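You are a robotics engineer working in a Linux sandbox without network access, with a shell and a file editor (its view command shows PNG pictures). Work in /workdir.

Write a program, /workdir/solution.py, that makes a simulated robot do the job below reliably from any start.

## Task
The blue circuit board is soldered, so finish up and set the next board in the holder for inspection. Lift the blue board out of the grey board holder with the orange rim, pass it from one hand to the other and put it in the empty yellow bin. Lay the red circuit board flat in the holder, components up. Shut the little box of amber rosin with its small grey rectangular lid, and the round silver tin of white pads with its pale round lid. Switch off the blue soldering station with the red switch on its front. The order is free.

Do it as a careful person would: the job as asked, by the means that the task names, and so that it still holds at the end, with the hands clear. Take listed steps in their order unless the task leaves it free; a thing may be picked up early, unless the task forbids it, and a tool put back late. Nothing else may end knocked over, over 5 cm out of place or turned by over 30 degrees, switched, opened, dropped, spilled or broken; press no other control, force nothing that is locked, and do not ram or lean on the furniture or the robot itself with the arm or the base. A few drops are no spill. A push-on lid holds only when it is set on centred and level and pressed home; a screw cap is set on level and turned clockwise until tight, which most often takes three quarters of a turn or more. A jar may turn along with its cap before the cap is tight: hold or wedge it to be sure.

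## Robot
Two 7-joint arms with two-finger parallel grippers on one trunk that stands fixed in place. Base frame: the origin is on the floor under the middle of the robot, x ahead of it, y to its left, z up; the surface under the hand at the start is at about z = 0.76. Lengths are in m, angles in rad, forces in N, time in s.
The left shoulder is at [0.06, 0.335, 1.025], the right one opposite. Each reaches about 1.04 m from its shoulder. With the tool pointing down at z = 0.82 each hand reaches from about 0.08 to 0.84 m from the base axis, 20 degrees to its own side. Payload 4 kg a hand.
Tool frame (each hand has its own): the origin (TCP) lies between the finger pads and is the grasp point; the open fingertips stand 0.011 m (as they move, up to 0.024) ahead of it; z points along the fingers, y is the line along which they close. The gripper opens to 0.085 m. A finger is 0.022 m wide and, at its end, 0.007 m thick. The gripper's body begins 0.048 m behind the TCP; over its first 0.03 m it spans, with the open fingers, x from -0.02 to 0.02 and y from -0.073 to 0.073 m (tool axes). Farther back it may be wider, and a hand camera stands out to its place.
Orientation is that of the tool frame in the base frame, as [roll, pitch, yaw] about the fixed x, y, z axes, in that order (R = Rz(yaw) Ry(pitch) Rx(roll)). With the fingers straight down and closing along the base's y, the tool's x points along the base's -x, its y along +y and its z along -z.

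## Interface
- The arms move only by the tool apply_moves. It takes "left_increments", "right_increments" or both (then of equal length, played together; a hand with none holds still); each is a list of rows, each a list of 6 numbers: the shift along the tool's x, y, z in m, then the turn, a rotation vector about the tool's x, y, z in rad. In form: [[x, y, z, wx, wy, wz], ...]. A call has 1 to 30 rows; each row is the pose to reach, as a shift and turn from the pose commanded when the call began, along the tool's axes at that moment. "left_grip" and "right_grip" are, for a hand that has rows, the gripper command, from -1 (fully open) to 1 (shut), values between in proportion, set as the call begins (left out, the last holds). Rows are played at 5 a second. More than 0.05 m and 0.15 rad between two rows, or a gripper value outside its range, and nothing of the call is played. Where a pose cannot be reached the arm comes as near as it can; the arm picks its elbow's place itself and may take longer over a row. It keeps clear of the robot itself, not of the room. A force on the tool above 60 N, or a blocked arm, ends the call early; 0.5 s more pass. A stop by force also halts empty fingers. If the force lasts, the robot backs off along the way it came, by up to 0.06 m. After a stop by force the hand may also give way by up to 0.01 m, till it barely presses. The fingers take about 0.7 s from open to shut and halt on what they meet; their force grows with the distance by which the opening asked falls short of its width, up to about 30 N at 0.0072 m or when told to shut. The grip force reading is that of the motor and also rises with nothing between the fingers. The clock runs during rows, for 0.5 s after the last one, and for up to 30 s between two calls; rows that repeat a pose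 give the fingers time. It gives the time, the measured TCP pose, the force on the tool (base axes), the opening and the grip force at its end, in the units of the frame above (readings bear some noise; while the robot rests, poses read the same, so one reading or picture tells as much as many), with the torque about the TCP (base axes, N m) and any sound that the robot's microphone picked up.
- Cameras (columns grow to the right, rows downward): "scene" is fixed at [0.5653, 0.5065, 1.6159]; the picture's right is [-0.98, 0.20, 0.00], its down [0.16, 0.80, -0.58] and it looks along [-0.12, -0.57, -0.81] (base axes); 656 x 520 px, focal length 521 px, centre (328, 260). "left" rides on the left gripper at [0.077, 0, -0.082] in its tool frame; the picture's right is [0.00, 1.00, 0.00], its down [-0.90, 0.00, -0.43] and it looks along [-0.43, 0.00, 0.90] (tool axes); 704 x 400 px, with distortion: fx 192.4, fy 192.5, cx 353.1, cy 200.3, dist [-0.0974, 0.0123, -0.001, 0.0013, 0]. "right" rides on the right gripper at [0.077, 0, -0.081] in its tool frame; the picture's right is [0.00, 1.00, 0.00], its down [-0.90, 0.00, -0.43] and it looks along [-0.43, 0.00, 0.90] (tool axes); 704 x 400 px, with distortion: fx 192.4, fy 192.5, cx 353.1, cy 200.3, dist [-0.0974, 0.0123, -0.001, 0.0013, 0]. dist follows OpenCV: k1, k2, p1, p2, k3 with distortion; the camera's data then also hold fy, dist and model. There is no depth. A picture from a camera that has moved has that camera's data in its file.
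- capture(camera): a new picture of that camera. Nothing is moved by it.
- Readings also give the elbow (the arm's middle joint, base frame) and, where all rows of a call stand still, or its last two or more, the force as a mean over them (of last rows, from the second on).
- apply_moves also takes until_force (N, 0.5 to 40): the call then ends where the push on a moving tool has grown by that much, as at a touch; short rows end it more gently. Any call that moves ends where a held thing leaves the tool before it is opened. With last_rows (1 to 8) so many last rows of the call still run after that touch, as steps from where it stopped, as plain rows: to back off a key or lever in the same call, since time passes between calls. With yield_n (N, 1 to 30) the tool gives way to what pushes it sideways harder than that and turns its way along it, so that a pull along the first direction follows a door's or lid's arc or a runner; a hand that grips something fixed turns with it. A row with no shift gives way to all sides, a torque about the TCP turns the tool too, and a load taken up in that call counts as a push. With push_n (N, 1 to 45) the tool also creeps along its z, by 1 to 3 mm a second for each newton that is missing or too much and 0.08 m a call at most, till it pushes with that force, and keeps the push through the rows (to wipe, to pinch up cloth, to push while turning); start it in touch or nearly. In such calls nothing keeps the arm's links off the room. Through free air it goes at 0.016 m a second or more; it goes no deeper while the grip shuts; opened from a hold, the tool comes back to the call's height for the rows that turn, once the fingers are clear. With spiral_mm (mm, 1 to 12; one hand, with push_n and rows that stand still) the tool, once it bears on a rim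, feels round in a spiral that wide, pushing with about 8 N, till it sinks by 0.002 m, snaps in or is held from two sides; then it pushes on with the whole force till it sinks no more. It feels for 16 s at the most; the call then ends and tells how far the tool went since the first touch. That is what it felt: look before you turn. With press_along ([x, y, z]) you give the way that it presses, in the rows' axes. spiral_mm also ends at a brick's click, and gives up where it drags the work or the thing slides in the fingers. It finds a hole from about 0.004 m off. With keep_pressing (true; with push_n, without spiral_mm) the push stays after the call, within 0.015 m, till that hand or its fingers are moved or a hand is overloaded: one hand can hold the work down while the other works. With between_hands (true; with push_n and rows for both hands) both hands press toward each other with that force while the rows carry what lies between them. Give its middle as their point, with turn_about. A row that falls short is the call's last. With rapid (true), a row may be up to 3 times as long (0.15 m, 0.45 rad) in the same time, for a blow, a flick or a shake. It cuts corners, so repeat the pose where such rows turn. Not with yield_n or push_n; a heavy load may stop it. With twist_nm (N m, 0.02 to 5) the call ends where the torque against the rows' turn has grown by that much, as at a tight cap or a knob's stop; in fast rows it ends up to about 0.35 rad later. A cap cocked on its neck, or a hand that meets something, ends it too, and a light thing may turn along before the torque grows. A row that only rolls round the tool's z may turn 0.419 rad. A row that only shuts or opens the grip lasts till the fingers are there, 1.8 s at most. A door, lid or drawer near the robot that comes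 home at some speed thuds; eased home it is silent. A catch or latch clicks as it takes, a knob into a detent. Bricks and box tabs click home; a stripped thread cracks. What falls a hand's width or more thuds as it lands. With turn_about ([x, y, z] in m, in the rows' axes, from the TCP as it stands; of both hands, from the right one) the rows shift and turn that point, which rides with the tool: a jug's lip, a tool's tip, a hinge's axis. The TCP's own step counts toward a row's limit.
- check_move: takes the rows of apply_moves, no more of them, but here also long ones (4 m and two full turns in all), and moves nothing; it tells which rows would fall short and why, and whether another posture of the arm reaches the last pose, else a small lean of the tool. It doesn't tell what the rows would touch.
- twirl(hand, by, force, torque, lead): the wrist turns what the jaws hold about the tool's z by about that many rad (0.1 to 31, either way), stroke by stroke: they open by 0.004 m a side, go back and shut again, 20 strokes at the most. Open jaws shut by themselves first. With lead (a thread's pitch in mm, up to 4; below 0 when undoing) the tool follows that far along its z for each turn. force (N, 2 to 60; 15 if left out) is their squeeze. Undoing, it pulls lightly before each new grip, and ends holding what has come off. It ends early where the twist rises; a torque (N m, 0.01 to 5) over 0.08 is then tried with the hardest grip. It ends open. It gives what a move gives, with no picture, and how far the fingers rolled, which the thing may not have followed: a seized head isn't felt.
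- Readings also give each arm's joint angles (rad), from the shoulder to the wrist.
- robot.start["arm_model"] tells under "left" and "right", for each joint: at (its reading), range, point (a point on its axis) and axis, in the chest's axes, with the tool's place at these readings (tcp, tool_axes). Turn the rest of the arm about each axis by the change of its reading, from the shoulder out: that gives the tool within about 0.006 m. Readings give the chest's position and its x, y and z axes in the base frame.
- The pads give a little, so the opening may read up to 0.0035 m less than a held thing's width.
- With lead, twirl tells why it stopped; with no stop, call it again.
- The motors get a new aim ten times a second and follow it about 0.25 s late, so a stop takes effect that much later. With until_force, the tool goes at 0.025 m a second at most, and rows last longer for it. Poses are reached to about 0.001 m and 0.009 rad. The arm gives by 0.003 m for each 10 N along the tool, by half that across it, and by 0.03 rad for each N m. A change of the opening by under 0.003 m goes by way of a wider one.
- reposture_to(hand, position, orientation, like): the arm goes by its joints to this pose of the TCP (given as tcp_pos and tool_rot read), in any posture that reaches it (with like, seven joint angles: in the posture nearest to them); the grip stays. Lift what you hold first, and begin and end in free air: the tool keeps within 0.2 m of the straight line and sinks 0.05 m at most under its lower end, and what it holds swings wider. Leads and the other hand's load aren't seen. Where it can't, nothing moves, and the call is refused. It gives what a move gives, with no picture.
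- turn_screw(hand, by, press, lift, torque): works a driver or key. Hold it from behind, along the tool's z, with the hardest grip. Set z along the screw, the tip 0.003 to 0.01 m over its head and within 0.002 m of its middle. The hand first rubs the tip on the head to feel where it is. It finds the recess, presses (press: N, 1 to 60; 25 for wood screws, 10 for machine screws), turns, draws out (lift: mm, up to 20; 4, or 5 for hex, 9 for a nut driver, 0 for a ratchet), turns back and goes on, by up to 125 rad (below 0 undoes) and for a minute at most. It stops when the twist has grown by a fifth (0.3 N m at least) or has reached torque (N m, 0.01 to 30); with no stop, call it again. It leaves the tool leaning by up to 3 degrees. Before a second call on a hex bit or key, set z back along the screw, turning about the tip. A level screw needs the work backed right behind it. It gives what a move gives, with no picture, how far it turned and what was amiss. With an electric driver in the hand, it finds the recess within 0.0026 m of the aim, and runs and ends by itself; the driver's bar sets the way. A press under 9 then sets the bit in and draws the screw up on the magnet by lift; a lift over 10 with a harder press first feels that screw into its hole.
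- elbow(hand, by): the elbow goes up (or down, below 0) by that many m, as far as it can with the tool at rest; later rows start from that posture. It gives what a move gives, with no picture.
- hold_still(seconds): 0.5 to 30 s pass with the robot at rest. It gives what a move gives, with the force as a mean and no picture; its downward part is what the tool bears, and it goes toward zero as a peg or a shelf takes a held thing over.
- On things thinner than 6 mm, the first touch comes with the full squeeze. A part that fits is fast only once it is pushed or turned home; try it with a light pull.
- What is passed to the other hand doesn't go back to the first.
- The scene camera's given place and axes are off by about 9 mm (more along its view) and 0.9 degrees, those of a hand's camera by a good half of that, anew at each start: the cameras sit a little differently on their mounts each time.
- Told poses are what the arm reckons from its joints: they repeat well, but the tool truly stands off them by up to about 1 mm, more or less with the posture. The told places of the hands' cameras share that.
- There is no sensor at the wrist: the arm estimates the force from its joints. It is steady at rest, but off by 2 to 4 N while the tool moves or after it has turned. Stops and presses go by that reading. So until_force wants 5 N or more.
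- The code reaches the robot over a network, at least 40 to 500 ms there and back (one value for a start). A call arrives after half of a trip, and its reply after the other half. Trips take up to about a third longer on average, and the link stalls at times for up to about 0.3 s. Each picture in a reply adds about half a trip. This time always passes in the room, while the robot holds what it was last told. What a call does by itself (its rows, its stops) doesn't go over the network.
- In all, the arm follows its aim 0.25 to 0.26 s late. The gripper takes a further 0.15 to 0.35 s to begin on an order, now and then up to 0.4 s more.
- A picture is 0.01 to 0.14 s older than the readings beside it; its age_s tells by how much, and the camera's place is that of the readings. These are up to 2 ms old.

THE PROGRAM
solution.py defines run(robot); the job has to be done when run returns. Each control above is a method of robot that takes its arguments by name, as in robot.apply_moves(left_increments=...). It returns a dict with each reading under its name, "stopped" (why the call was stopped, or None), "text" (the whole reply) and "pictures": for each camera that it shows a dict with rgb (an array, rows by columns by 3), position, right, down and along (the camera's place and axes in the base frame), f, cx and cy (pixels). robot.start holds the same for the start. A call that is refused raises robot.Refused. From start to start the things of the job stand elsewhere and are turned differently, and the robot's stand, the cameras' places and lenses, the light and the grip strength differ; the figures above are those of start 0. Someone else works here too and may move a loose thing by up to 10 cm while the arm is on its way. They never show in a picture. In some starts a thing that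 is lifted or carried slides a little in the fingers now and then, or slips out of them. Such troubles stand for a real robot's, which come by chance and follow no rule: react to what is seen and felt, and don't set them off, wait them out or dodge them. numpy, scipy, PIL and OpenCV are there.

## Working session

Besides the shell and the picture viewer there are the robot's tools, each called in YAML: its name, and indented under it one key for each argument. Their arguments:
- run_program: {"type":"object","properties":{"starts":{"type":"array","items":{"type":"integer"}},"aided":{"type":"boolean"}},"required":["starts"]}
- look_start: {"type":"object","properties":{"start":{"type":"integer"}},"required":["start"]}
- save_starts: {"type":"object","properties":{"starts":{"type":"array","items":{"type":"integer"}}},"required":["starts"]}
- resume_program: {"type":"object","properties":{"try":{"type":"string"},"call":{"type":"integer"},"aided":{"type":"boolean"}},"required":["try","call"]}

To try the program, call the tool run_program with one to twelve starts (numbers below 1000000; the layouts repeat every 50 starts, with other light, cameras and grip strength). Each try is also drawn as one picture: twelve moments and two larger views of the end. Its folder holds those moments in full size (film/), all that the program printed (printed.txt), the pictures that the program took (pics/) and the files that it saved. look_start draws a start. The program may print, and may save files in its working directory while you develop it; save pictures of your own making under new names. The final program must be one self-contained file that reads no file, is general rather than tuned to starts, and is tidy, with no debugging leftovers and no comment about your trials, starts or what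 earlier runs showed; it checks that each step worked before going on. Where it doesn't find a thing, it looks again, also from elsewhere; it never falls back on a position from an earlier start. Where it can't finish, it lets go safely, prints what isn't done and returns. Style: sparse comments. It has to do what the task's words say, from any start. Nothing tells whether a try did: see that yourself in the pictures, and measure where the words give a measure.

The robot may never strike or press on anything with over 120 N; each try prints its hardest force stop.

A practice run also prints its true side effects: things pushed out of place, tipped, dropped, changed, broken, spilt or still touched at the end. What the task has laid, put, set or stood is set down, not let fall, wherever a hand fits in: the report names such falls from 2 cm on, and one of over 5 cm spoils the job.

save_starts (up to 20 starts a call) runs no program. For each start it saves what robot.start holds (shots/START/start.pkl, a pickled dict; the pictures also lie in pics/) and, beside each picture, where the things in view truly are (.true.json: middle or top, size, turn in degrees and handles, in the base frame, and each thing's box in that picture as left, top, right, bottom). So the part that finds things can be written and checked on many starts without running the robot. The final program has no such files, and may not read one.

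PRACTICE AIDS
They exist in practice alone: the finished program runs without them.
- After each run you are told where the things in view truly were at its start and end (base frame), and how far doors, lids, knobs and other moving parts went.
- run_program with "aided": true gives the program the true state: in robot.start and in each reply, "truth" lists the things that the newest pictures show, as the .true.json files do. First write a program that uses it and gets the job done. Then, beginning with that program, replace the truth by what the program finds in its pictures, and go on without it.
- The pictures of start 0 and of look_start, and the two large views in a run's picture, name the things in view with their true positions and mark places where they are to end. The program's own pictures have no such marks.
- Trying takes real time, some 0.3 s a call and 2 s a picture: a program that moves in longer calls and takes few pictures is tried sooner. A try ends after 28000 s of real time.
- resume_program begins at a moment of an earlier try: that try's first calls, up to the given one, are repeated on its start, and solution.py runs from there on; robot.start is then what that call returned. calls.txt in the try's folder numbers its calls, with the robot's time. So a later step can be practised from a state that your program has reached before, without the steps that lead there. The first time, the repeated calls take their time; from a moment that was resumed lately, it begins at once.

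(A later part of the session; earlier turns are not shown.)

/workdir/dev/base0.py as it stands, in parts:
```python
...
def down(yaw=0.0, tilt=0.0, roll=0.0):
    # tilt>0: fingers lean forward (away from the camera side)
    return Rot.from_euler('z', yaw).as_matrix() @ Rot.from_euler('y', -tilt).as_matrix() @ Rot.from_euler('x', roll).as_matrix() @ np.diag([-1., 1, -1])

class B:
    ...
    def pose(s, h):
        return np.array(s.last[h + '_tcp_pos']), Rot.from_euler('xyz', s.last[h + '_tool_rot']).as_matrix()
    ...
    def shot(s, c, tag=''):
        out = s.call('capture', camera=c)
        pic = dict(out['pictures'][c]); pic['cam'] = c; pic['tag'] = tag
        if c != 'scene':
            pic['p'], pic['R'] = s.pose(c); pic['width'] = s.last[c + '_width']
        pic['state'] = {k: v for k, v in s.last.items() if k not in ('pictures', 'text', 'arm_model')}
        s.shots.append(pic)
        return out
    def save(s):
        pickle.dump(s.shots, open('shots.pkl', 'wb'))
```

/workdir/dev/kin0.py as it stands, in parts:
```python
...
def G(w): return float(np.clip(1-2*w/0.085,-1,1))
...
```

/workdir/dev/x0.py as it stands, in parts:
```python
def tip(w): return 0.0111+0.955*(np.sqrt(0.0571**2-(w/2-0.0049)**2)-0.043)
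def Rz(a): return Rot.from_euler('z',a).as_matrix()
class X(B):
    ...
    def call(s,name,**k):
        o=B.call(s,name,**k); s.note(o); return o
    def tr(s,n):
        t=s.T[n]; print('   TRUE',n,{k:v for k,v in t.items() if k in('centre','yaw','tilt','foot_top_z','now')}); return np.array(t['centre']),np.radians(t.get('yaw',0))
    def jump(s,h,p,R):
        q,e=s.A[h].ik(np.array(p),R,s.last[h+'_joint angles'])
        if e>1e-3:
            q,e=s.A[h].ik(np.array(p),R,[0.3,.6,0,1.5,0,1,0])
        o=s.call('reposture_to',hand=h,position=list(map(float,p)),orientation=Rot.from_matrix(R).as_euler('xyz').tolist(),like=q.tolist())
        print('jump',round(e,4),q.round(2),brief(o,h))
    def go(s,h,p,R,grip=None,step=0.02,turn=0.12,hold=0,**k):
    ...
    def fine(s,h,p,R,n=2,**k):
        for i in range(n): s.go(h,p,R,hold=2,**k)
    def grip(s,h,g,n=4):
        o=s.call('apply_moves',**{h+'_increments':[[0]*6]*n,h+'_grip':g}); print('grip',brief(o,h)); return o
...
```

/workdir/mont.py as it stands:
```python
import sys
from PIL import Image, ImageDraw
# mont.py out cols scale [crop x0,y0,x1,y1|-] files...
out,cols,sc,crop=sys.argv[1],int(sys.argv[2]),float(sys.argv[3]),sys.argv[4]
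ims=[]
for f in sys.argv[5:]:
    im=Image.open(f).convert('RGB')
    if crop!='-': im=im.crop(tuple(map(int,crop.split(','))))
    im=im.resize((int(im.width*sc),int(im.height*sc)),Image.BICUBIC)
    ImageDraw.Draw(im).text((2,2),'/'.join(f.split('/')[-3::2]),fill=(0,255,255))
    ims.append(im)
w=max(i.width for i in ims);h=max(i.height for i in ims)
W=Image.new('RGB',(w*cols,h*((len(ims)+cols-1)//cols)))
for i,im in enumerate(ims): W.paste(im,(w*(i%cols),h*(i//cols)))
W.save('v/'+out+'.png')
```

```bash
cd /workdir; sed 's/stopped in row \([0-9]*\)[^"]*"/stop\1"/g; s/, .T., \[[^]]*\]//' runs/005_start0/printed.txt | tr -d "'\",()" | cut -c1-190 | head -125
```

```text
jump 0.0 [-0.4   0.07 -0.    1.94 -0.    1.13  2.34] 2.2 None [0.3498 0.45 1.0002] [-3.141 -0.002 -1.946] F [1.4 -1.2 1.8] w 0.0853 0.1 []
   TRUE blue power board {centre: [0.58 0.07 0.779] yaw: -90.0 tilt: 0 foot_top_z: [0.774 0.785]}
jump 0.0 [ 0.67  1.1  -0.    0.61  0.    1.44  1.99] 5.3 None [0.5947 0.0991 0.8651] [3.14 0.002 2.665] F [0.2 0.7 0.6] w 0.0853 0.0 []
r e [-0.3  0.4  0.1] [-2. -4.  2.] [0.5947 0.0994 0.8251] [-3.14 -0.004 2.666] F [0.9 -0.2 1.1] w 0.0177 0.1 []
r e [ 0.6 -0.3  0.1] [-2.  3.  1.] [0.5956 0.0987 0.8131] [-3.14 0.003 2.665] F [1.5 1.3 0.8] w 0.0177 0.1 []
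r e [-0.2 -0.1  0.4] [-2.  3.  1.] [0.5948 0.0989 0.8134] [-3.14 0.003 2.665] F [1.1 0.7 1.9] w 0.0177 0.0 []
r e [-0.3 -0.4 -0.5] [ 6. -7.  1.] [0.5947 0.0986 0.8125] [3.136 -0.007 2.665] F [1.2 -0.2 0.6] w 0.0177 0.1 []
r e [0.5 0.2 0.3] [-2.  3. -7.] [0.5955 0.0992 0.8133] [-3.14 0.003 2.657] F [-0.1 -1.9 -0.3] w 0.0177 0.1 []
r e [-0.6  0.4 -0.5] [-2.  4.  1.] [0.5944 0.0994 0.8045] [-3.14 0.004 2.665] F [-0.5 2.2 2.2] w 0.0177 0.0 []
grip 15.4 None [0.5945 0.0994 0.8047] [-3.14 0.005 2.665] F [-0.6 1.1 1.9] w 0.0081 30.0 []
r e [ 0.6 -0.1  0.3] [-3. -3.  1.] [0.5956 0.0989 0.8353] [-3.139 -0.003 2.665] F [-1.0 2.9 0.4] w 0.0081 29.7 []
   TRUE blue power board {centre: [0.581 0.069 0.81] yaw: -90.0 tilt: 0 foot_top_z: [0.804 0.816]}
r e [-0.5 -0.6  0.6] [ 4. -2.  1.] [0.5945 0.0984 0.8656] [3.138 -0.002 2.665] F [0.2 1.1 -0.3] w 0.0081 29.8 []
r e [0.6 0.1 0.1] [ 2.  0. -1.] [0.5156 0.0251 0.8676] [3.14 0.0 1.092] F [-0.4 1.6 0.3] w 0.0081 30.2 []
r e [-0.3 -0.1 -0.6] [ 4. -2.  4.] [0.4347 -0.0491 0.8694] [3.138 -0.002 -0.473] F [-0.6 4.6 0.4] w 0.0081 29.9 []
   TRUE blue power board {centre: [0.449 -0.02 0.844] yaw: 90.0 tilt: 0 foot_top_z: [0.838 0.85]}
jump 0.0 [ 0.02  0.57 -0.    2.03 -1.18  0.97  2.47] 30.1 None [0.4498 0.0825 0.9096] [3.138 -0.869 -1.568] F [0.5 -1.4 1.7] w 0.0853 0.1 []
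l e [-0.2 -0.   0. ] [ 0. -1. -3.] [0.4498 0.0443 0.8774] [-3.138 -0.871 -1.576] F [1.4 -1.7 2.2] w 0.0663 0.2 []
l e [ 0.4 -0.5  0.5] [ 0. -1. -3.] [0.4504 0.0056 0.8457] [-3.138 -0.871 -1.576] F [-0.3 0.9 -0.2] w 0.0663 0.2 []
grip 36.9 None [0.4502 0.006 0.8456] [-3.136 -0.871 -1.574] F [-0.3 0.1 -0.5] w 0.0459 29.4 []
   TRUE blue power board {centre: [0.45 -0.02 0.843] yaw: 89.0 tilt: 1 foot_top_z: [0.837 0.85]}
grip 38.7 None [0.435 -0.0494 0.8689] [-3.14 0.0 -0.476] F [1.7 3.4 0.8] w 0.0183 0.0 []
r e [-0.4  0.1  0.1] [-4.  0.  1.] [0.4346 -0.0489 0.8901] [-3.138 0.0 -0.476] F [0.0 2.5 2.3] w 0.0183 0.0 []
r e [-0.3  0.3  1.7] [ 3. -2.  1.] [0.4347 -0.2487 0.9517] [3.139 -0.002 -0.476] F [-0.7 1.5 1.0] w 0.0183 0.1 []
   TRUE blue power board {centre: [0.45 -0.021 0.843] yaw: 89.0 tilt: 1 foot_top_z: [0.837 0.85]}
   TRUE yellow parts bin {centre: [0.324 0.282 0.79] yaw: 0.0 tilt: 0 foot_top_z: [0.76 0.82]}
l e [ 0.1  0.2 -0.7] [ 2.  1. -2.] [0.4501 0.0063 0.8945] [3.14 -0.419 -1.573] F [-0.6 -0.2 -0.7] w 0.0459 30.1 []
l e [-0.9 -0.2  0.8] [5. 1. 3.] [0.3231 0.3068 0.9008] [3.135 -0.419 -1.567] F [0.0 0.2 0.1] w 0.0459 30.3 []
l e [ 0.6 -0.3 -0.3] [-3.  1. -2.] [0.3246 0.3067 0.8397] [-3.138 -0.419 -1.573] F [-0.6 0.7 -0.1] w 0.0459 29.5 []
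l e [ 0.5 -0.4 22.8] [-2. -4. -0.] [0.3245 0.3066 0.8028] [-3.14 -0.424 -1.571] F [0.0 -1.0 0.3] w 0.0459 29.5 [stop21]
   TRUE blue power board {centre: [0.324 0.283 0.787] yaw: 90.0 tilt: 28 foot_top_z: [0.764 0.81]}
grip 56.5 None [0.3246 0.3066 0.8028] [-3.14 -0.424 -1.571] F [0.3 -0.8 0.0] w 0.0601 0.0 []
l e [0.5 0.6 0. ] [-1. -0.  3.] [0.3245 0.3076 0.9] [3.141 -0.42 -1.567] F [-0.3 -0.1 -0.5] w 0.0601 0.0 []
   TRUE blue power board {centre: [0.324 0.287 0.769] yaw: 90.0 tilt: 0 foot_top_z: [0.764 0.775]}
   TRUE alcohol tin lid {centre: [0.32 0.07 0.761] yaw: -90.0 tilt: 0 foot_top_z: [0.76 0.763]}
l e [-0.7 -0.7 -0.3] [ 4.  4. -3.] [0.3193 0.0693 0.8755] [3.138 0.004 -2.145] F [0.1 0.7 0.2] w 0.0719 0.0 []
l e [ 0.1  0.2 -0.1] [-6. -0. -2.] [0.3201 0.0702 0.7817] [-3.136 0.0 -2.144] F [-0.4 1.2 0.2] w 0.0719 0.1 []
l e [ 0.2  0.3 -0.2] [ 2. -4.  8.] [0.3202 0.0703 0.7816] [3.14 -0.004 -2.134] F [-0.4 0.8 0.3] w 0.0719 0.0 []
l e [ 0.  -0.7  4. ] [ 2. -3. -3.] [0.32 0.0693 0.7758] [3.14 -0.003 -2.145] F [-0.1 -0.9 0.6] w 0.0719 0.6 [stop10]
l e [-0.5  0.9  0.3] [-2.  5.  1.] [0.3195 0.0702 0.7786] [-3.14 0.005 -2.141] F [0.3 -0.4 -0.5] w 0.0719 0.0 []
grip 69.6 None [0.3195 0.0698 0.7788] [-3.14 0.003 -2.141] F [-0.4 -0.2 2.3] w 0.0629 30.0 []
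l e [ 0.   0.  -0.6] [-2.  3.  1.] [0.3195 0.0698 0.8132] [-3.14 0.003 -2.141] F [-0.7 0.5 -0.5] w 0.0629 29.3 []
   TRUE alcohol tin lid {centre: [0.32 0.07 0.796] yaw: -90.0 tilt: 1 foot_top_z: [0.794 0.798]}
   TRUE alcohol pad tin {centre: [0.448 0.087 0.771] yaw: 40.0 tilt: 0 foot_top_z: [0.76 0.783]}
l e [ 0.5 -0.6 -0.4] [ 2.  2. -0.] [0.448 0.0862 0.8128] [3.14 0.002 -2.142] F [0.2 -1.4 -0.7] w 0.0629 30.1 []
l e [-0.7 -0.1 -0.7] [ 4.  2. -0.] [0.4468 0.0867 0.8125] [3.138 0.002 -2.142] F [0.2 -2.1 -1.2] w 0.0629 30.1 []
l e [ 0.5 -0.2 15.1] [-1. -7. -0.] [0.448 0.0866 0.8033] [-3.141 -0.007 -2.142] F [-0.4 1.0 2.2] w 0.0629 29.5 [stop14]
   TRUE alcohol tin lid {centre: [0.448 0.087 0.786] yaw: -90.0 tilt: 1 foot_top_z: [0.784 0.788]}
81.5 None [0.4481 0.0863 0.8017] [-3.137 -0.005 -2.142] F [-3.6 3.7 15.3] w 0.0629 29.6 [heard: snap]
   TRUE alcohol tin lid {centre: [0.448 0.087 0.785] yaw: -90.0 tilt: 0 foot_top_z: [0.783 0.786]}
grip 83.9 None [0.4479 0.0866 0.8017] [-3.135 -0.005 -2.14] F [0.0 1.3 0.5] w 0.0753 0.1 []
l e [-0.6  0.8 -5.9] [ 4. -0.  2.] [0.4469 0.0876 0.8273] [3.138 0.0 -2.14] F [-1.0 1.2 0.0] w 0.0753 0.0 []
   TRUE alcohol tin lid {centre: [0.448 0.087 0.785] yaw: -90.0 tilt: 0 foot_top_z: [0.783 0.786]}
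grip 87.5 None [0.447 0.0875 0.827] [3.138 0.0 -2.14] F [-0.3 1.3 0.3] w 0.0 23.8 []
l e [ 0.2 -0.5 -0.7] [ 6. -0.  2.] [0.4477 0.0863 0.8125] [3.136 0.0 -2.14] F [0.4 0.0 0.8] w 0.0 23.8 []
l e [ 0.2 -0.3 17.2] [ 4. -0.  2.] [0.4477 0.0865 0.8104] [3.138 0.0 -2.14] F [-0.2 0.8 0.2] w 0.0 20.1 [stop7]
92.5 None [0.4478 0.0864 0.8101] [3.14 0.0 -2.145] F [-2.9 2.5 9.3] w 0.0 20.2 []
94.7 None [0.4481 0.0862 0.8098] [3.141 0.0 -2.145] F [-6.0 4.7 21.7] w 0.0 20.5 []
96.8 None [0.4484 0.0859 0.8097] [-3.136 0.0 -2.145] F [-8.0 7.0 35.0] w 0.0 19.9 []
l e [ -0.3   0.5 -18.5] [ 2.  0. -3.] [0.4472 0.0873 0.8247] [3.14 0.0 -2.145] F [-0.3 1.6 -0.4] w 0.0 23.2 []
   TRUE alcohol tin lid {centre: [0.448 0.086 0.785] yaw: -90.0 tilt: 0 foot_top_z: [0.783 0.786]}
   TRUE alcohol pad tin {centre: [0.448 0.086 0.771] yaw: 41.0 tilt: 0 foot_top_z: [0.76 0.783]}
   TRUE salvaged circuit board {centre: [0.366 -0.043 0.765] yaw: 174.0 tilt: 0 foot_top_z: [0.76 0.771]}
l e [ 0.6 -0.3  0.5] [2. 4. 0.] [0.3901 -0.0639 0.8515] [3.14 0.004 -2.29] F [-0.6 2.3 -0.1] w 0.018 0.0 []
l e [-0.3  0.3 -0.5] [2. 2. 0.] [0.3892 -0.0633 0.7985] [3.14 0.002 -2.29] F [-1.1 2.3 -0.7] w 0.018 0.0 []
l e [-0.7 -0.7  0.7] [-2. -7.  0.] [0.3888 -0.0643 0.7997] [-3.14 -0.007 -2.29] F [-0.3 2.0 -0.4] w 0.018 0.1 []
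l e [ 0.6  0.6 -0.2] [ 2. -0.  2.] [0.3901 -0.063 0.7908] [3.14 0.0 -2.288] F [-1.4 -1.2 -0.2] w 0.018 0.0 []
grip 106.6 None [0.39 -0.0631 0.7907] [3.14 0.0 -2.29] F [-1.5 -1.4 -0.2] w 0.0081 30.0 []
l e [-0.3 -0.   0.1] [ 2. -0.  2.] [0.3892 -0.0636 0.8361] [3.14 0.0 -2.288] F [-0.6 -0.3 -0.1] w 0.0081 29.6 []
   TRUE salvaged circuit board {centre: [0.365 -0.044 0.811] yaw: 174.0 tilt: 0 foot_top_z: [0.806 0.817]}
l e [0.4 0.1 0.1] [ 1. -2.  1.] [0.5984 0.0956 0.8351] [3.141 -0.002 -0.614] F [-0.3 -0.8 -0.6] w 0.0081 29.9 []
l e [-0.7  0.   0.4] [-2. -2. -1.] [0.5973 0.0955 0.8144] [-3.14 -0.002 -0.616] F [1.3 -0.3 1.2] w 0.0081 29.8 []
l e [ 0.2 -0.1 -0.8] [ 2.  5. -1.] [0.5982 0.0954 0.8132] [3.14 0.005 -0.616] F [0.2 0.1 0.9] w 0.0081 30.2 []
   TRUE salvaged circuit board {centre: [0.583 0.069 0.788] yaw: -86.0 tilt: 1 foot_top_z: [0.782 0.794]}
l e [ 0.7 -0.4  7.6] [ 4.  5. -1.] [0.5987 0.0951 0.8096] [3.138 0.005 -0.616] F [-0.3 0.3 0.1] w 0.0081 30.0 [stop9]
   TRUE salvaged circuit board {centre: [0.583 0.069 0.784] yaw: -86.0 tilt: 0 foot_top_z: [0.779 0.79]}
grip 120.3 None [0.5986 0.0951 0.8096] [-3.142 -0.003 -0.616] F [-0.3 -0.7 -1.1] w 0.0183 0.0 []
l e [-0.5  0.5 -0.2] [-2. -3. -1.] [0.5975 0.096 0.8348] [-3.14 -0.003 -0.616] F [-0.5 -1.8 -1.0] w 0.0183 0.0 []
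   TRUE salvaged circuit board {centre: [0.584 0.069 0.782] yaw: -87.0 tilt: 6 foot_top_z: [0.774 0.791]}
   TRUE board holder {centre: [0.58 0.07 0.77] yaw: -90.0 tilt: 0 foot_top_z: [0.76 0.78]}
   TRUE rosin box lid {centre: [0.59 -0.28 0.762] yaw: -90.0 tilt: 0 foot_top_z: [0.76 0.764]}
r e [ 0.2 -0.1 -0.2] [-4.  2.  2.] [0.5902 -0.2801 0.8638] [-3.138 0.002 1.573] F [-1.4 2.2 1.7] w 0.0264 0.0 []
r e [0.4 0.1 0.3] [ 4. -5.  0.] [0.5904 -0.2799 0.7913] [3.138 -0.005 1.571] F [1.3 0.6 1.8] w 0.0264 0.1 []
r e [-0.5  0.5  0.3] [2. 4. 0.] [0.5895 -0.2795 0.7913] [3.14 0.004 1.571] F [0.3 1.3 1.8] w 0.0264 0.0 []
r e [-0.1 -0.4  3.9] [2. 4. 0.] [0.5899 -0.2804 0.7839] [3.14 0.004 1.571] F [1.1 -0.4 0.2] w 0.0264 0.1 [stop12]
r e [ 0.   0.3 -0.1] [-5. -7.  0.] [0.5899 -0.2801 0.785] [-3.137 -0.007 1.571] F [0.6 -0.5 1.4] w 0.0264 0.0 []
grip 134.6 None [0.5898 -0.2801 0.7849] [-3.137 -0.007 1.571] F [0.9 0.0 -0.4] w 0.0167 29.5 []
r e [-0.2  0.4  0.3] [3. 3. 0.] [0.5896 -0.2797 0.8102] [3.139 0.003 1.571] F [0.0 -0.6 -0.3] w 0.0167 29.9 []
   TRUE rosin box lid {centre: [0.59 -0.28 0.787] yaw: -90.0 tilt: 1 foot_top_z: [0.785 0.789]}
   TRUE rosin box {centre: [0.562 -0.375 0.766] yaw: 11.0 tilt: 0 foot_top_z: [0.76 0.773]}
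r e [-0.6 -0.2 -0.3] [-2. -0. -2.] [0.5614 -0.3752 0.8026] [-3.14 0.0 0.19] F [-0.4 0.4 0.4] w 0.0167 29.5 []
r e [ 0.3 -0.4 -0. ] [-2. -0. -2.] [0.5623 -0.3754 0.8029] [-3.14 0.0 0.19] F [0.7 2.0 0.7] w 0.0167 29.6 []
r e [ 0.4 -0.4  0.1] [-2. -0. -2.] [0.5624 -0.3754 0.803] [-3.14 0.0 0.19] F [1.3 1.5 0.6] w 0.0167 29.8 []
r e [ 0.6  0.5 11.2] [-2. -0. -2.] [0.5626 -0.3745 0.7991] [-3.14 0.0 0.19] F [-1.0 0.4 0.8] w 0.0167 29.7 [stop9]
   TRUE rosin box lid {centre: [0.562 -0.375 0.776] yaw: -169.0 tilt: 0 foot_top_z: [0.774 0.778]}
147.2 None [0.5632 -0.3744 0.7973] [3.135 -0.005 0.19] F [-2.8 0.1 11.5] w 0.0167 30.1 [heard: snap]
   TRUE rosin box lid {centre: [0.563 -0.375 0.775] yaw: -169.0 tilt: 0 foot_top_z: [0.773 0.777]}
r e [-1.2 -0.1 -7. ] [-7.  7. -0.] [0.5608 -0.3751 0.8059] [-3.135 0.007 0.192] F [-1.0 -0.6 -2.0] w 0.0167 29.9 []
   TRUE rosin box lid {centre: [0.561 -0.375 0.783] yaw: -169.0 tilt: 1 foot_top_z: [0.781 0.785]}
   TRUE rosin box {centre: [0.56 -0.375 0.774] yaw: 11.0 tilt: 1 foot_top_z: [0.768 0.781]}
r e [-0.2 -0.3 10.1] [4. 2. 0.] [0.5618 -0.3753 0.798] [3.138 0.002 0.192] F [-1.2 -2.5 2.4] w 0.0167 30.0 [stop13]
grip 154.7 None [0.5613 -0.3753 0.798] [3.138 0.002 0.192] F [-1.8 -2.6 0.0] w 0.0301 0.1 []
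r e [-0.5  0.1 -0.8] [-4.  0.  0.] [0.5615 -0.3749 0.7861] [-3.138 0.0 0.192] F [-1.3 -2.0 1.4] w 0.0301 0.1 []
grip 158.2 None [0.5623 -0.375 0.7863] [-3.138 0.0 0.192] F [-2.1 -3.8 1.9] w 0.0167 29.8 []
r e [-0.4  0.   0.3] [-4.  0.  0.] [0.5616 -0.375 0.8032] [-3.138 0.0 0.192] F [-0.4 -1.9 0.0] w 0.0167 30.2 []
r e [-0.2  0.6 -0.7] [6. 7. 4.] [0.5918 -0.2244 0.8022] [3.136 0.007 1.576] F [-3.1 -2.8 -0.3] w 0.0167 29.6 []
r e [ 0.5 -0.3  3.4] [-2. -4.  2.] [0.5925 -0.2253 0.7863] [-3.14 -0.004 1.574] F [1.4 -0.4 -0.3] w 0.0167 30.4 [heard: pop stop20]
grip 168.9 None [0.5925 -0.2253 0.7864] [-3.14 -0.003 1.572] F [1.8 0.2 -0.9] w 0.0301 0.1 [heard: snap]
r e [-0.9  0.3  0.2] [-2. -4.  2.] [0.5911 -0.2247 0.8331] [-3.14 -0.004 1.574] F [2.1 -0.9 -1.5] w 0.0301 0.0 []
   TRUE rosin box lid {centre: [0.592 -0.227 0.775] yaw: -90.0 tilt: 0 foot_top_z: [0.773 0.777]}
   TRUE rosin box {centre: [0.592 -0.227 0.766] yaw: 90.0 tilt: 0 foot_top_z: [0.76 0.773]}
   TRUE soldering station switch {centre: [0.743 0.084 0.803] now: 12.0}
l e [0.  0.3 0.2] [ 0. -3. -1.] [0.598 0.0958 0.8852] [-3.142 -0.003 -0.616] F [-0.1 -1.0 0.0] w 0.0 21.6 []
jump 0.0 [ 0.65  0.88  0.    2.01 -0.76 -0.91  0.19] 178.6 None [0.6541 0.0839 0.8483] [3.14 -1.101 0.002] F [-0.8 -1.4 -1.6] w 0.0 21.4 []
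l e [0.3 0.1 0.7] [1. 4. 0.] [0.6996 0.0841 0.7989] [3.14 -1.096 0.001] F [-0.4 -1.2 0.1] w 0.0 21.0 []
l e [0.1 0.  0.4] [1. 6. 0.] [0.6994 0.084 0.7986] [3.141 -1.094 0.0] F [0.0 -1.2 1.8] w 0.0 21.5 []
l e [-9.1 -0.4 -0.3] [ 1.  8. -0.] [0.7152 0.0836 0.7979] [-3.142 -1.092 -0.001] F [-0.7 0.3 2.1] w 0.0 19.6 [heard: click stop22]
l e [-0.5  0.1 -1. ] [  1. -15.  -0.] [0.6738 0.0841 0.8172] [3.141 -1.115 -0.001] F [0.4 -1.0 0.0] w 0.0853 0.1 []
   TRUE soldering station switch {centre: [0.743 0.084 0.801] now: -12.0}
```

View /workdir/runs/005_start0/film.png

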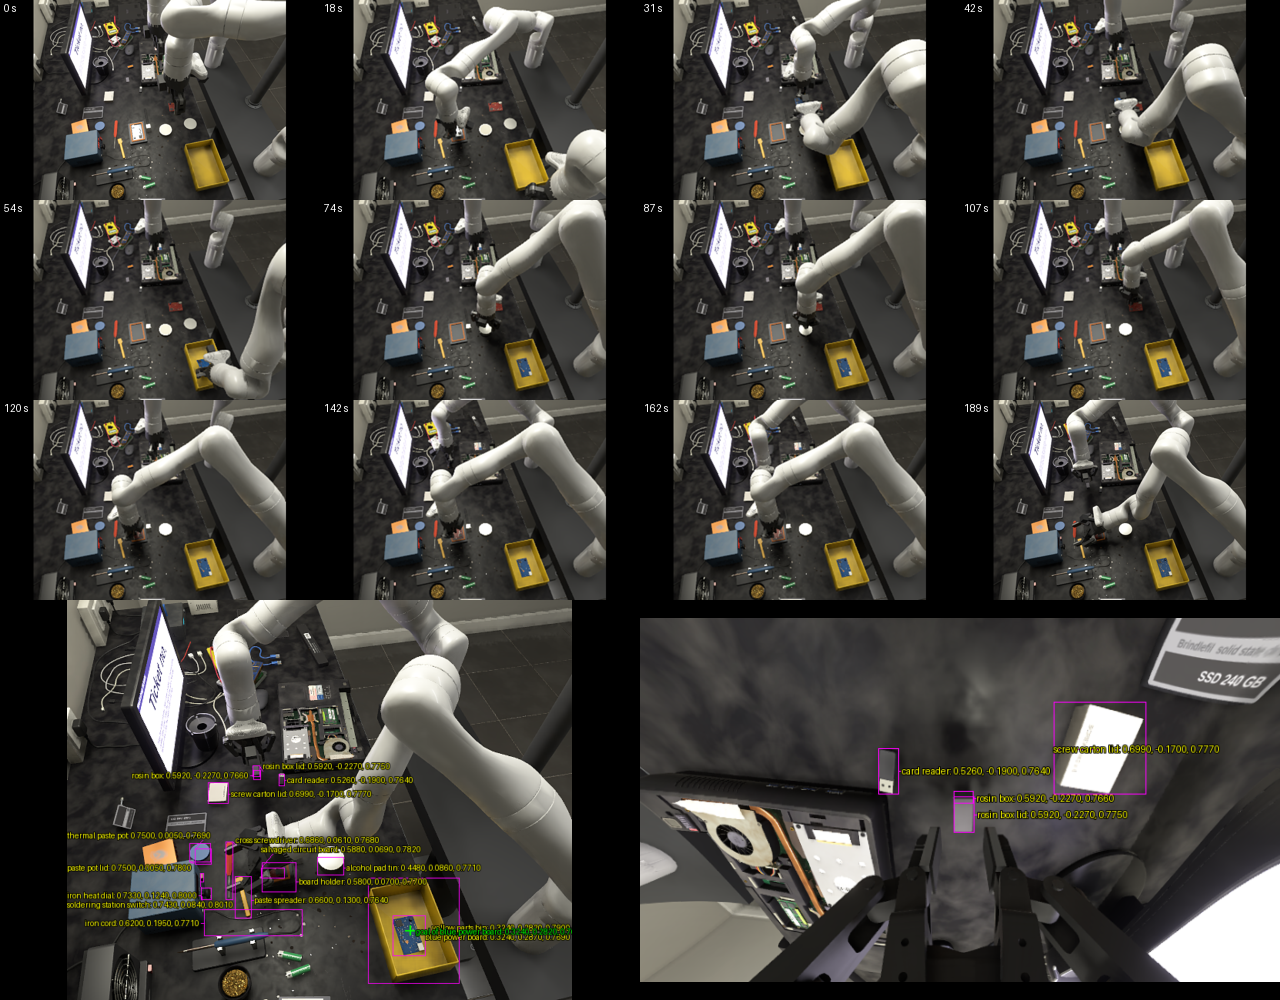

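```bash
cd /workdir; P=runs/005_start0/pics; ls $P/*.png | xargs -n1 basename | tr '\n' ' '; F=($(ls $P/*right.png)); L=($(ls $P/*left.png)); python3 mont.py a 4 2 230,110,480,330 ${F[1]} ${F[3]} ${L[1]} ${L[2]} ${L[7]} ${L[9]} ${L[11]} ${L[13]} ${L[14]} ${L[16]} ${F[6]} ${F[7]} ${F[9]} ${L[17]} ${L[18]} ${L[6]}
```

```text
000_left.png 000_right.png 000_scene.png 010_right.png 013_right.png 016_right.png 021_right.png 025_left.png 026_scene.png 028_left.png 029_right.png 030_scene.png 036_left.png 040_left.png 044_left.png 047_left.png 057_left.png 061_left.png 063_left.png 066_left.png 069_left.png 079_left.png 088_left.png 093_left.png 095_left.png 099_left.png 109_right.png 114_right.png 116_right.png 118_right.png 120_right.png 132_right.png 139_left.png 142_left.png 
```

View /workdir/v/a.png

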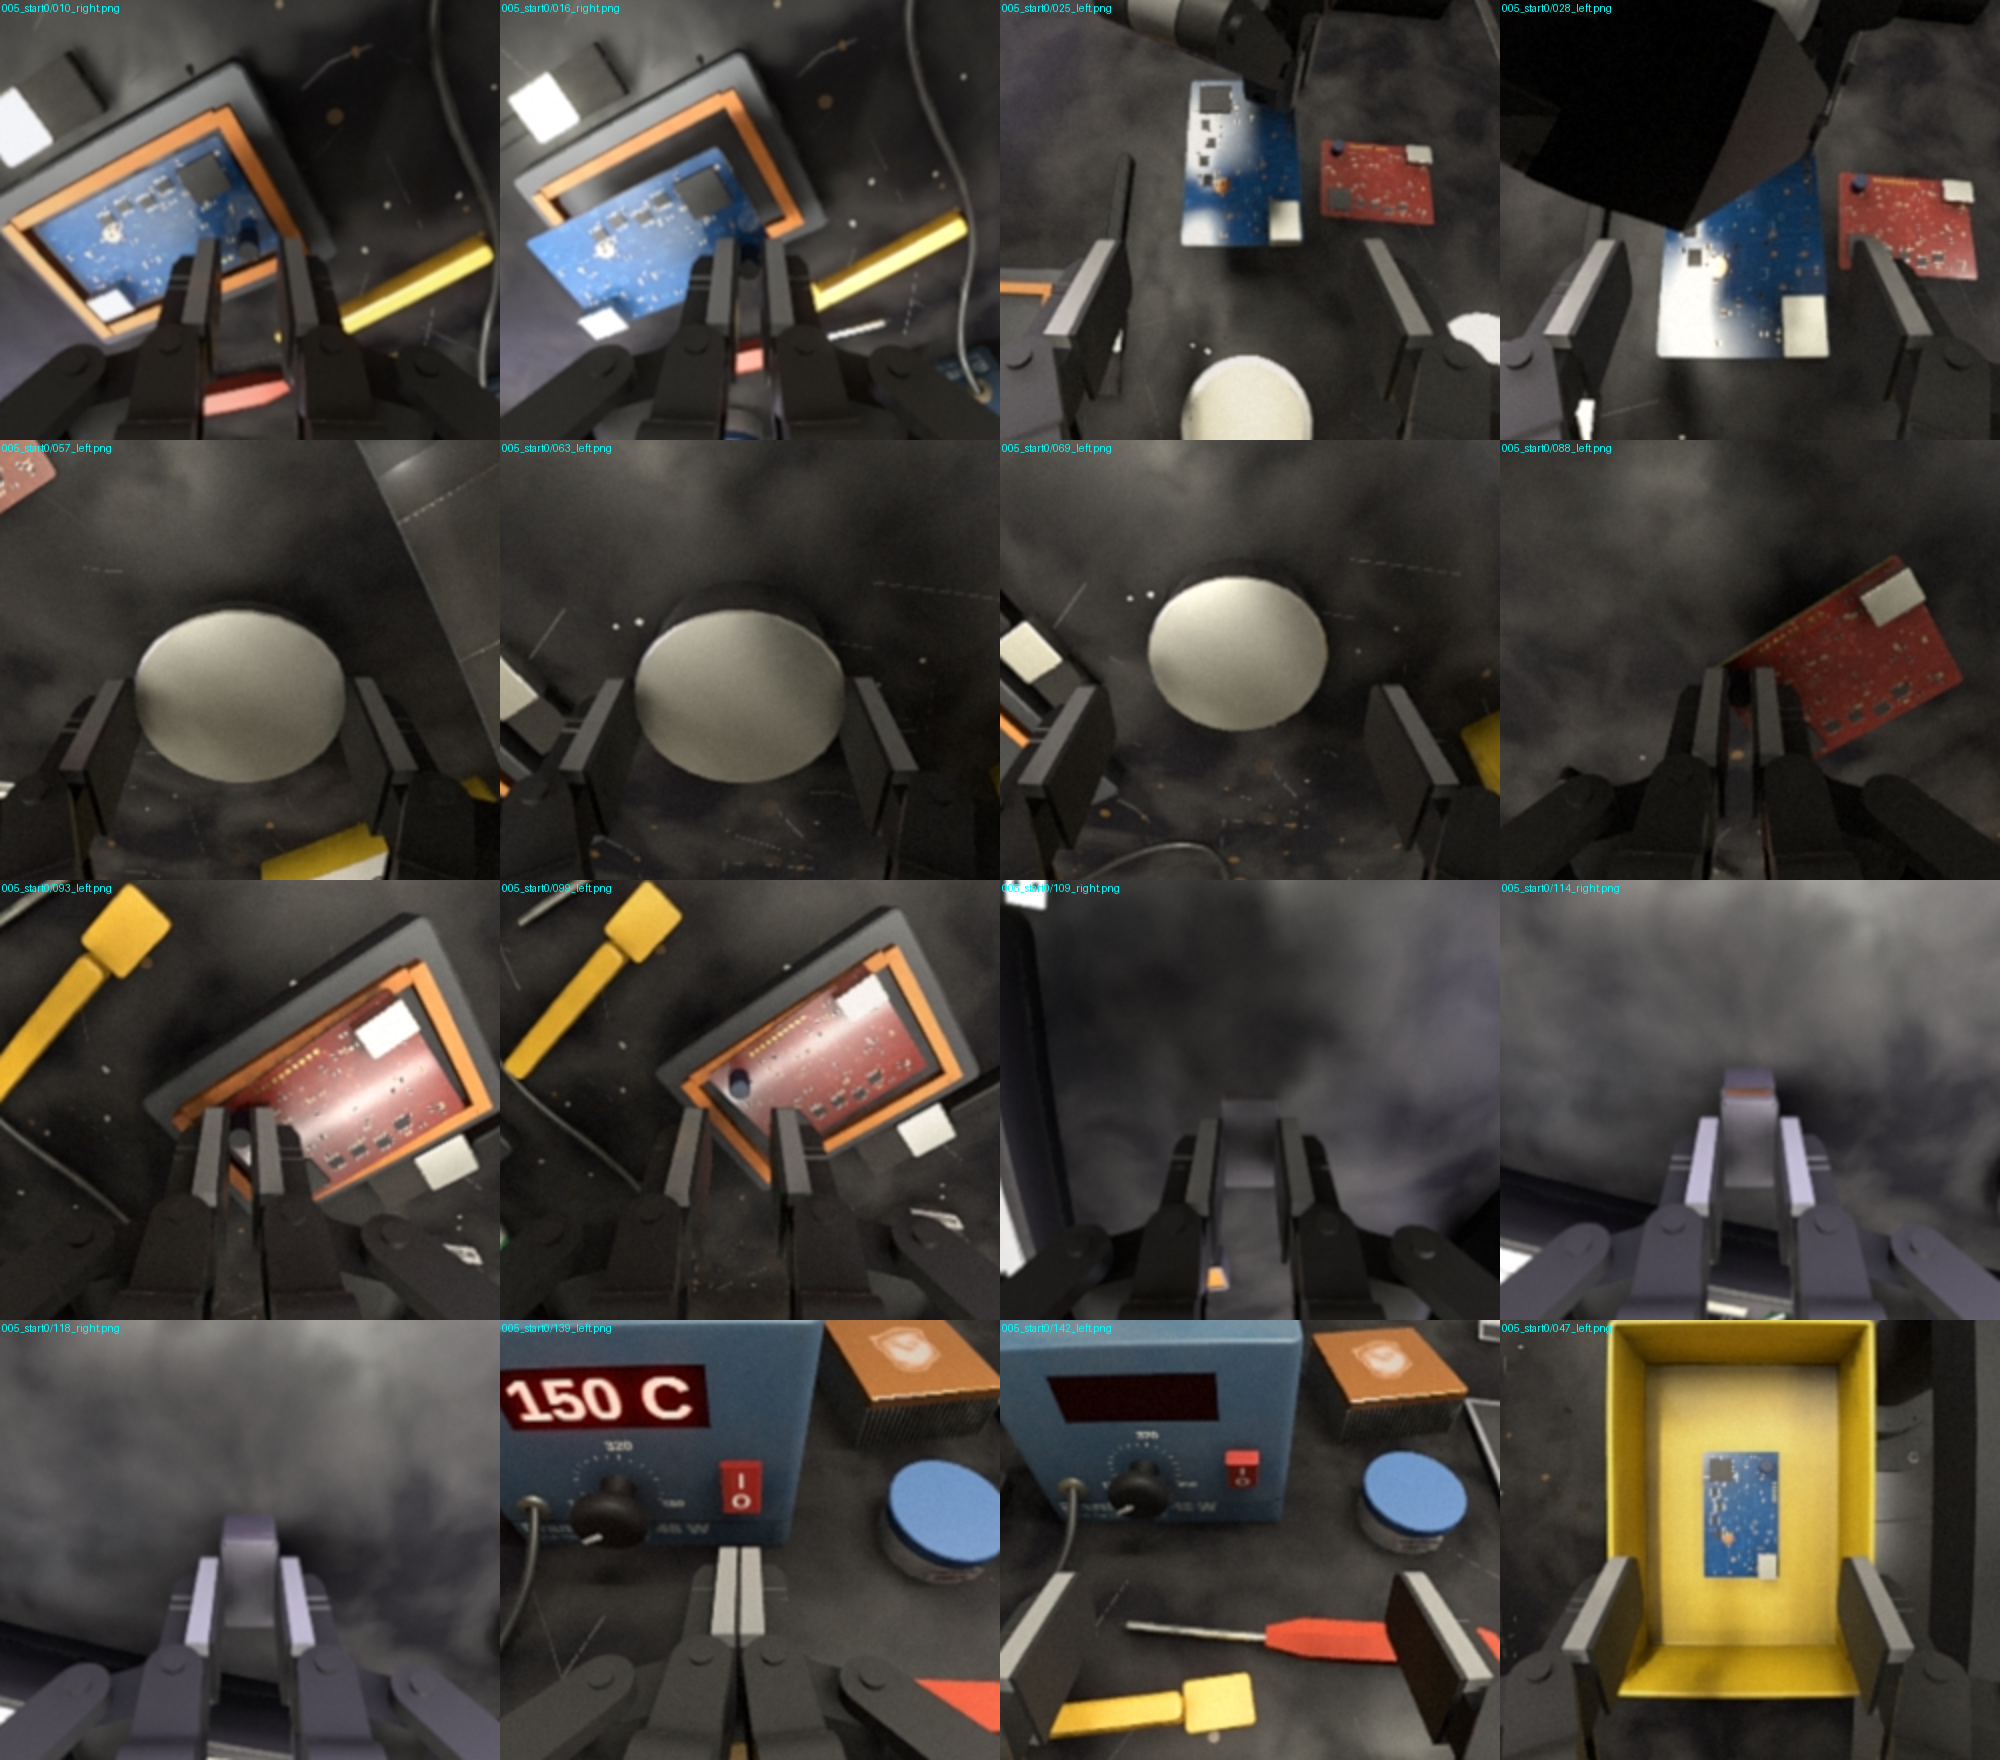

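```bash
cd /workdir; cat dev/base0.py dev/kin0.py dev/x0.py > solution.py; cat >> solution.py <<'E'
def wrap(a,c,per=2*np.pi): return c+(a-c+per/2)%per-per/2
def run(robot):
    b=X(robot)
    mode={11:0,38:1,-34:2}[int(b.T['rosin box']['yaw'])]
    try:
        b.jump('right',(0.45,-0.35,1.0),down(-1.2))
        h='left'
        c=np.array([0.32,0.07,0]); R=down(1.0 if mode<2 else 1.57); c[2]=0.76+tip(0.072)
        b.go(h,c+0.1*Z,R,grip=G(0.072)); b.fine(h,c+0.006*Z,R,1); b.go(h,c-0.004*Z,R,step=0.002,until_force=5)
        p,_=b.pose(h); b.go(h,p+Z*(tip(0.063)-tip(0.072)),R); b.grip(h,1); p,_=b.pose(h)
        b.go(h,p+0.028*Z,R,step=0.005); b.shot(h); l,_=b.tr('alcohol tin lid'); t,_=b.tr('alcohol pad tin')
        p,_=b.pose(h); p[:2]+=t[:2]-l[:2]
        for d in (10,8,6,5,4,3,2,1,0):
            q=p+R[:,mode%2]*d/1000; b.go(h,q,R); b.go(h,q,R); b.go(h,q-0.009*Z,R,step=0.002,until_force=15); print('TIN',d); b.tr('alcohol tin lid'); b.tr('alcohol pad tin')
            if 'snap' in b.last['text']: break
        b.grip(h,G(0.075)); b.go(h,p+0.04*Z,R); b.tr('alcohol tin lid'); b.tr('alcohol pad tin')
        c,y=b.tr('salvaged circuit board'); capb=np.array([-0.0255,0.018,0]); cap=c+Rz(y)@capb
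        R=down(wrap(y+np.arctan2(-0.018,0.0255)-np.pi/2,2,np.pi)); cap[2]=0.7665+tip(0.007)
        b.go(h,cap+0.06*Z,R,grip=G(0.018)); b.fine(h,cap+0.008*Z,R,1); b.go(h,cap,R,step=0.002,until_force=5); b.grip(h,1)
        b.go(h,cap+0.045*Z,R,step=0.004); b.shot(h); c,y=b.tr('salvaged circuit board')
        Rb=R.T@Rz(y); pb=R.T@(np.array([c[0],c[1],0.76])-cap)
        RB=Rz(-np.pi/2); PB=np.array([0.58,0.07,0.774])
        def at(dy,dz,tilt):
            Rt=RB@Rot.from_euler('x',tilt).as_matrix(); P=PB+RB@[0,-0.026+dy,dz]+Rt@[0,0.026,0]; R2=Rt@Rb.T
            return P-R2@pb,R2
        b.jump(h,*at(0.003,0.04,0.1)); b.fine(h,*at(0.003,0.009,0.1),1); b.go(h,*at(0.003,0.0015,0.1),step=0.002,until_force=5); b.tr('salvaged circuit board')
        b.go(h,*at(-0.001,0.0015,0.1),step=0.0005,until_force=5); b.tr('salvaged circuit board'); b.shot(h); b.tr('board holder')
        if mode==0:
            b.go(h,*at(-0.001,0.0015,0.0),step=0.001,turn=0.02,until_force=10); b.tr('salvaged circuit board')
            b.go(h,*at(-0.001,-0.002,0.0),step=0.001,turn=0.02,until_force=10); b.tr('salvaged circuit board')
        b.grip(h,G(0.018)); b.tr('salvaged circuit board'); b.go(h,*at(0,0.03,0)); b.shot(h); b.tr('salvaged circuit board'); b.tr('board holder')
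        p=PB+RB@[0,0.012,0.012+tip(0)]; R=down(1.57); b.go(h,p+0.01*Z,R,grip=1); b.go(h,p,R); b.go(h,p-0.015*Z,R,step=0.001,until_force=10); b.tr('salvaged circuit board'); b.go(h,p+0.03*Z,R,grip=-1); b.shot(h); b.tr('salvaged circuit board'); b.tr('board holder')
        b.jump(h,(0.4,0.4,1.0),down(1.5))
        h='right'; c,y=b.tr('rosin box lid'); R=down(y); c[2]=0.76+tip(0.026)
        b.go(h,c+0.08*Z,R,grip=G(0.026)); b.fine(h,c+0.007*Z,R,1); b.go(h,c-0.004*Z,R,step=0.002,until_force=5)
        p,_=b.pose(h); b.go(h,p+Z*0.0012,R); b.grip(h,1); p,_=b.pose(h)
        b.go(h,p+0.035*Z,R,step=0.005); b.shot(h); l,_=b.tr('rosin box lid'); t,y=b.tr('rosin box')
        y=wrap(y,-1.8,np.pi); R=down(y); p=np.array([t[0],t[1],p[2]+0.018]); b.go(h,p+0.02*Z,R); b.shot(h)
        for d in (8,6,5,4,3,2,1,0):
            q=p+R[:,mode%2]*d/1000*(mode<2); Q=down(y+(mode==2)*d*0.06)
            b.go(h,q,Q); b.go(h,q,Q); b.go(h,q-0.009*Z,Q,step=0.002,until_force=12); print('ROSIN',d); b.tr('rosin box lid'); b.tr('rosin box')
            if 'snap' in b.last['text']: break
        b.grip(h,G(0.03)); b.go(h,p+0.03*Z,R); b.shot(h); b.tr('rosin box lid'); b.tr('rosin box')
        # tracking of small steps
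        p0,R0=b.pose(h)
        for ax in (0,1):
            for i in range(10):
                r=[0]*6; r[ax]=0.0003*(1 if i<5 else -1); b.call('apply_moves',right_increments=[r]*2); p1,R1=b.pose(h); print('step',(R0.T@(p1-p0)*1000).round(1),(Rot.from_matrix(R0.T@R1).as_rotvec()*1000).round(0))
        for i in range(3):
            b.call('hold_still',seconds=0.5); p1,R1=b.pose(h); print('hold',(R0.T@(p1-p0)*1000).round(1))
    finally:
        b.save(); print(' '*3000)
E
cat > pr.sh <<'E'
sed 's/stopped in row \([0-9]*\)[^"]*"/stop\1"/g; s/, .T., \[[^]]*\]//' $1/printed.txt | tr -d "'\",()" | cut -c1-190
E
```

```text
(no output)
```

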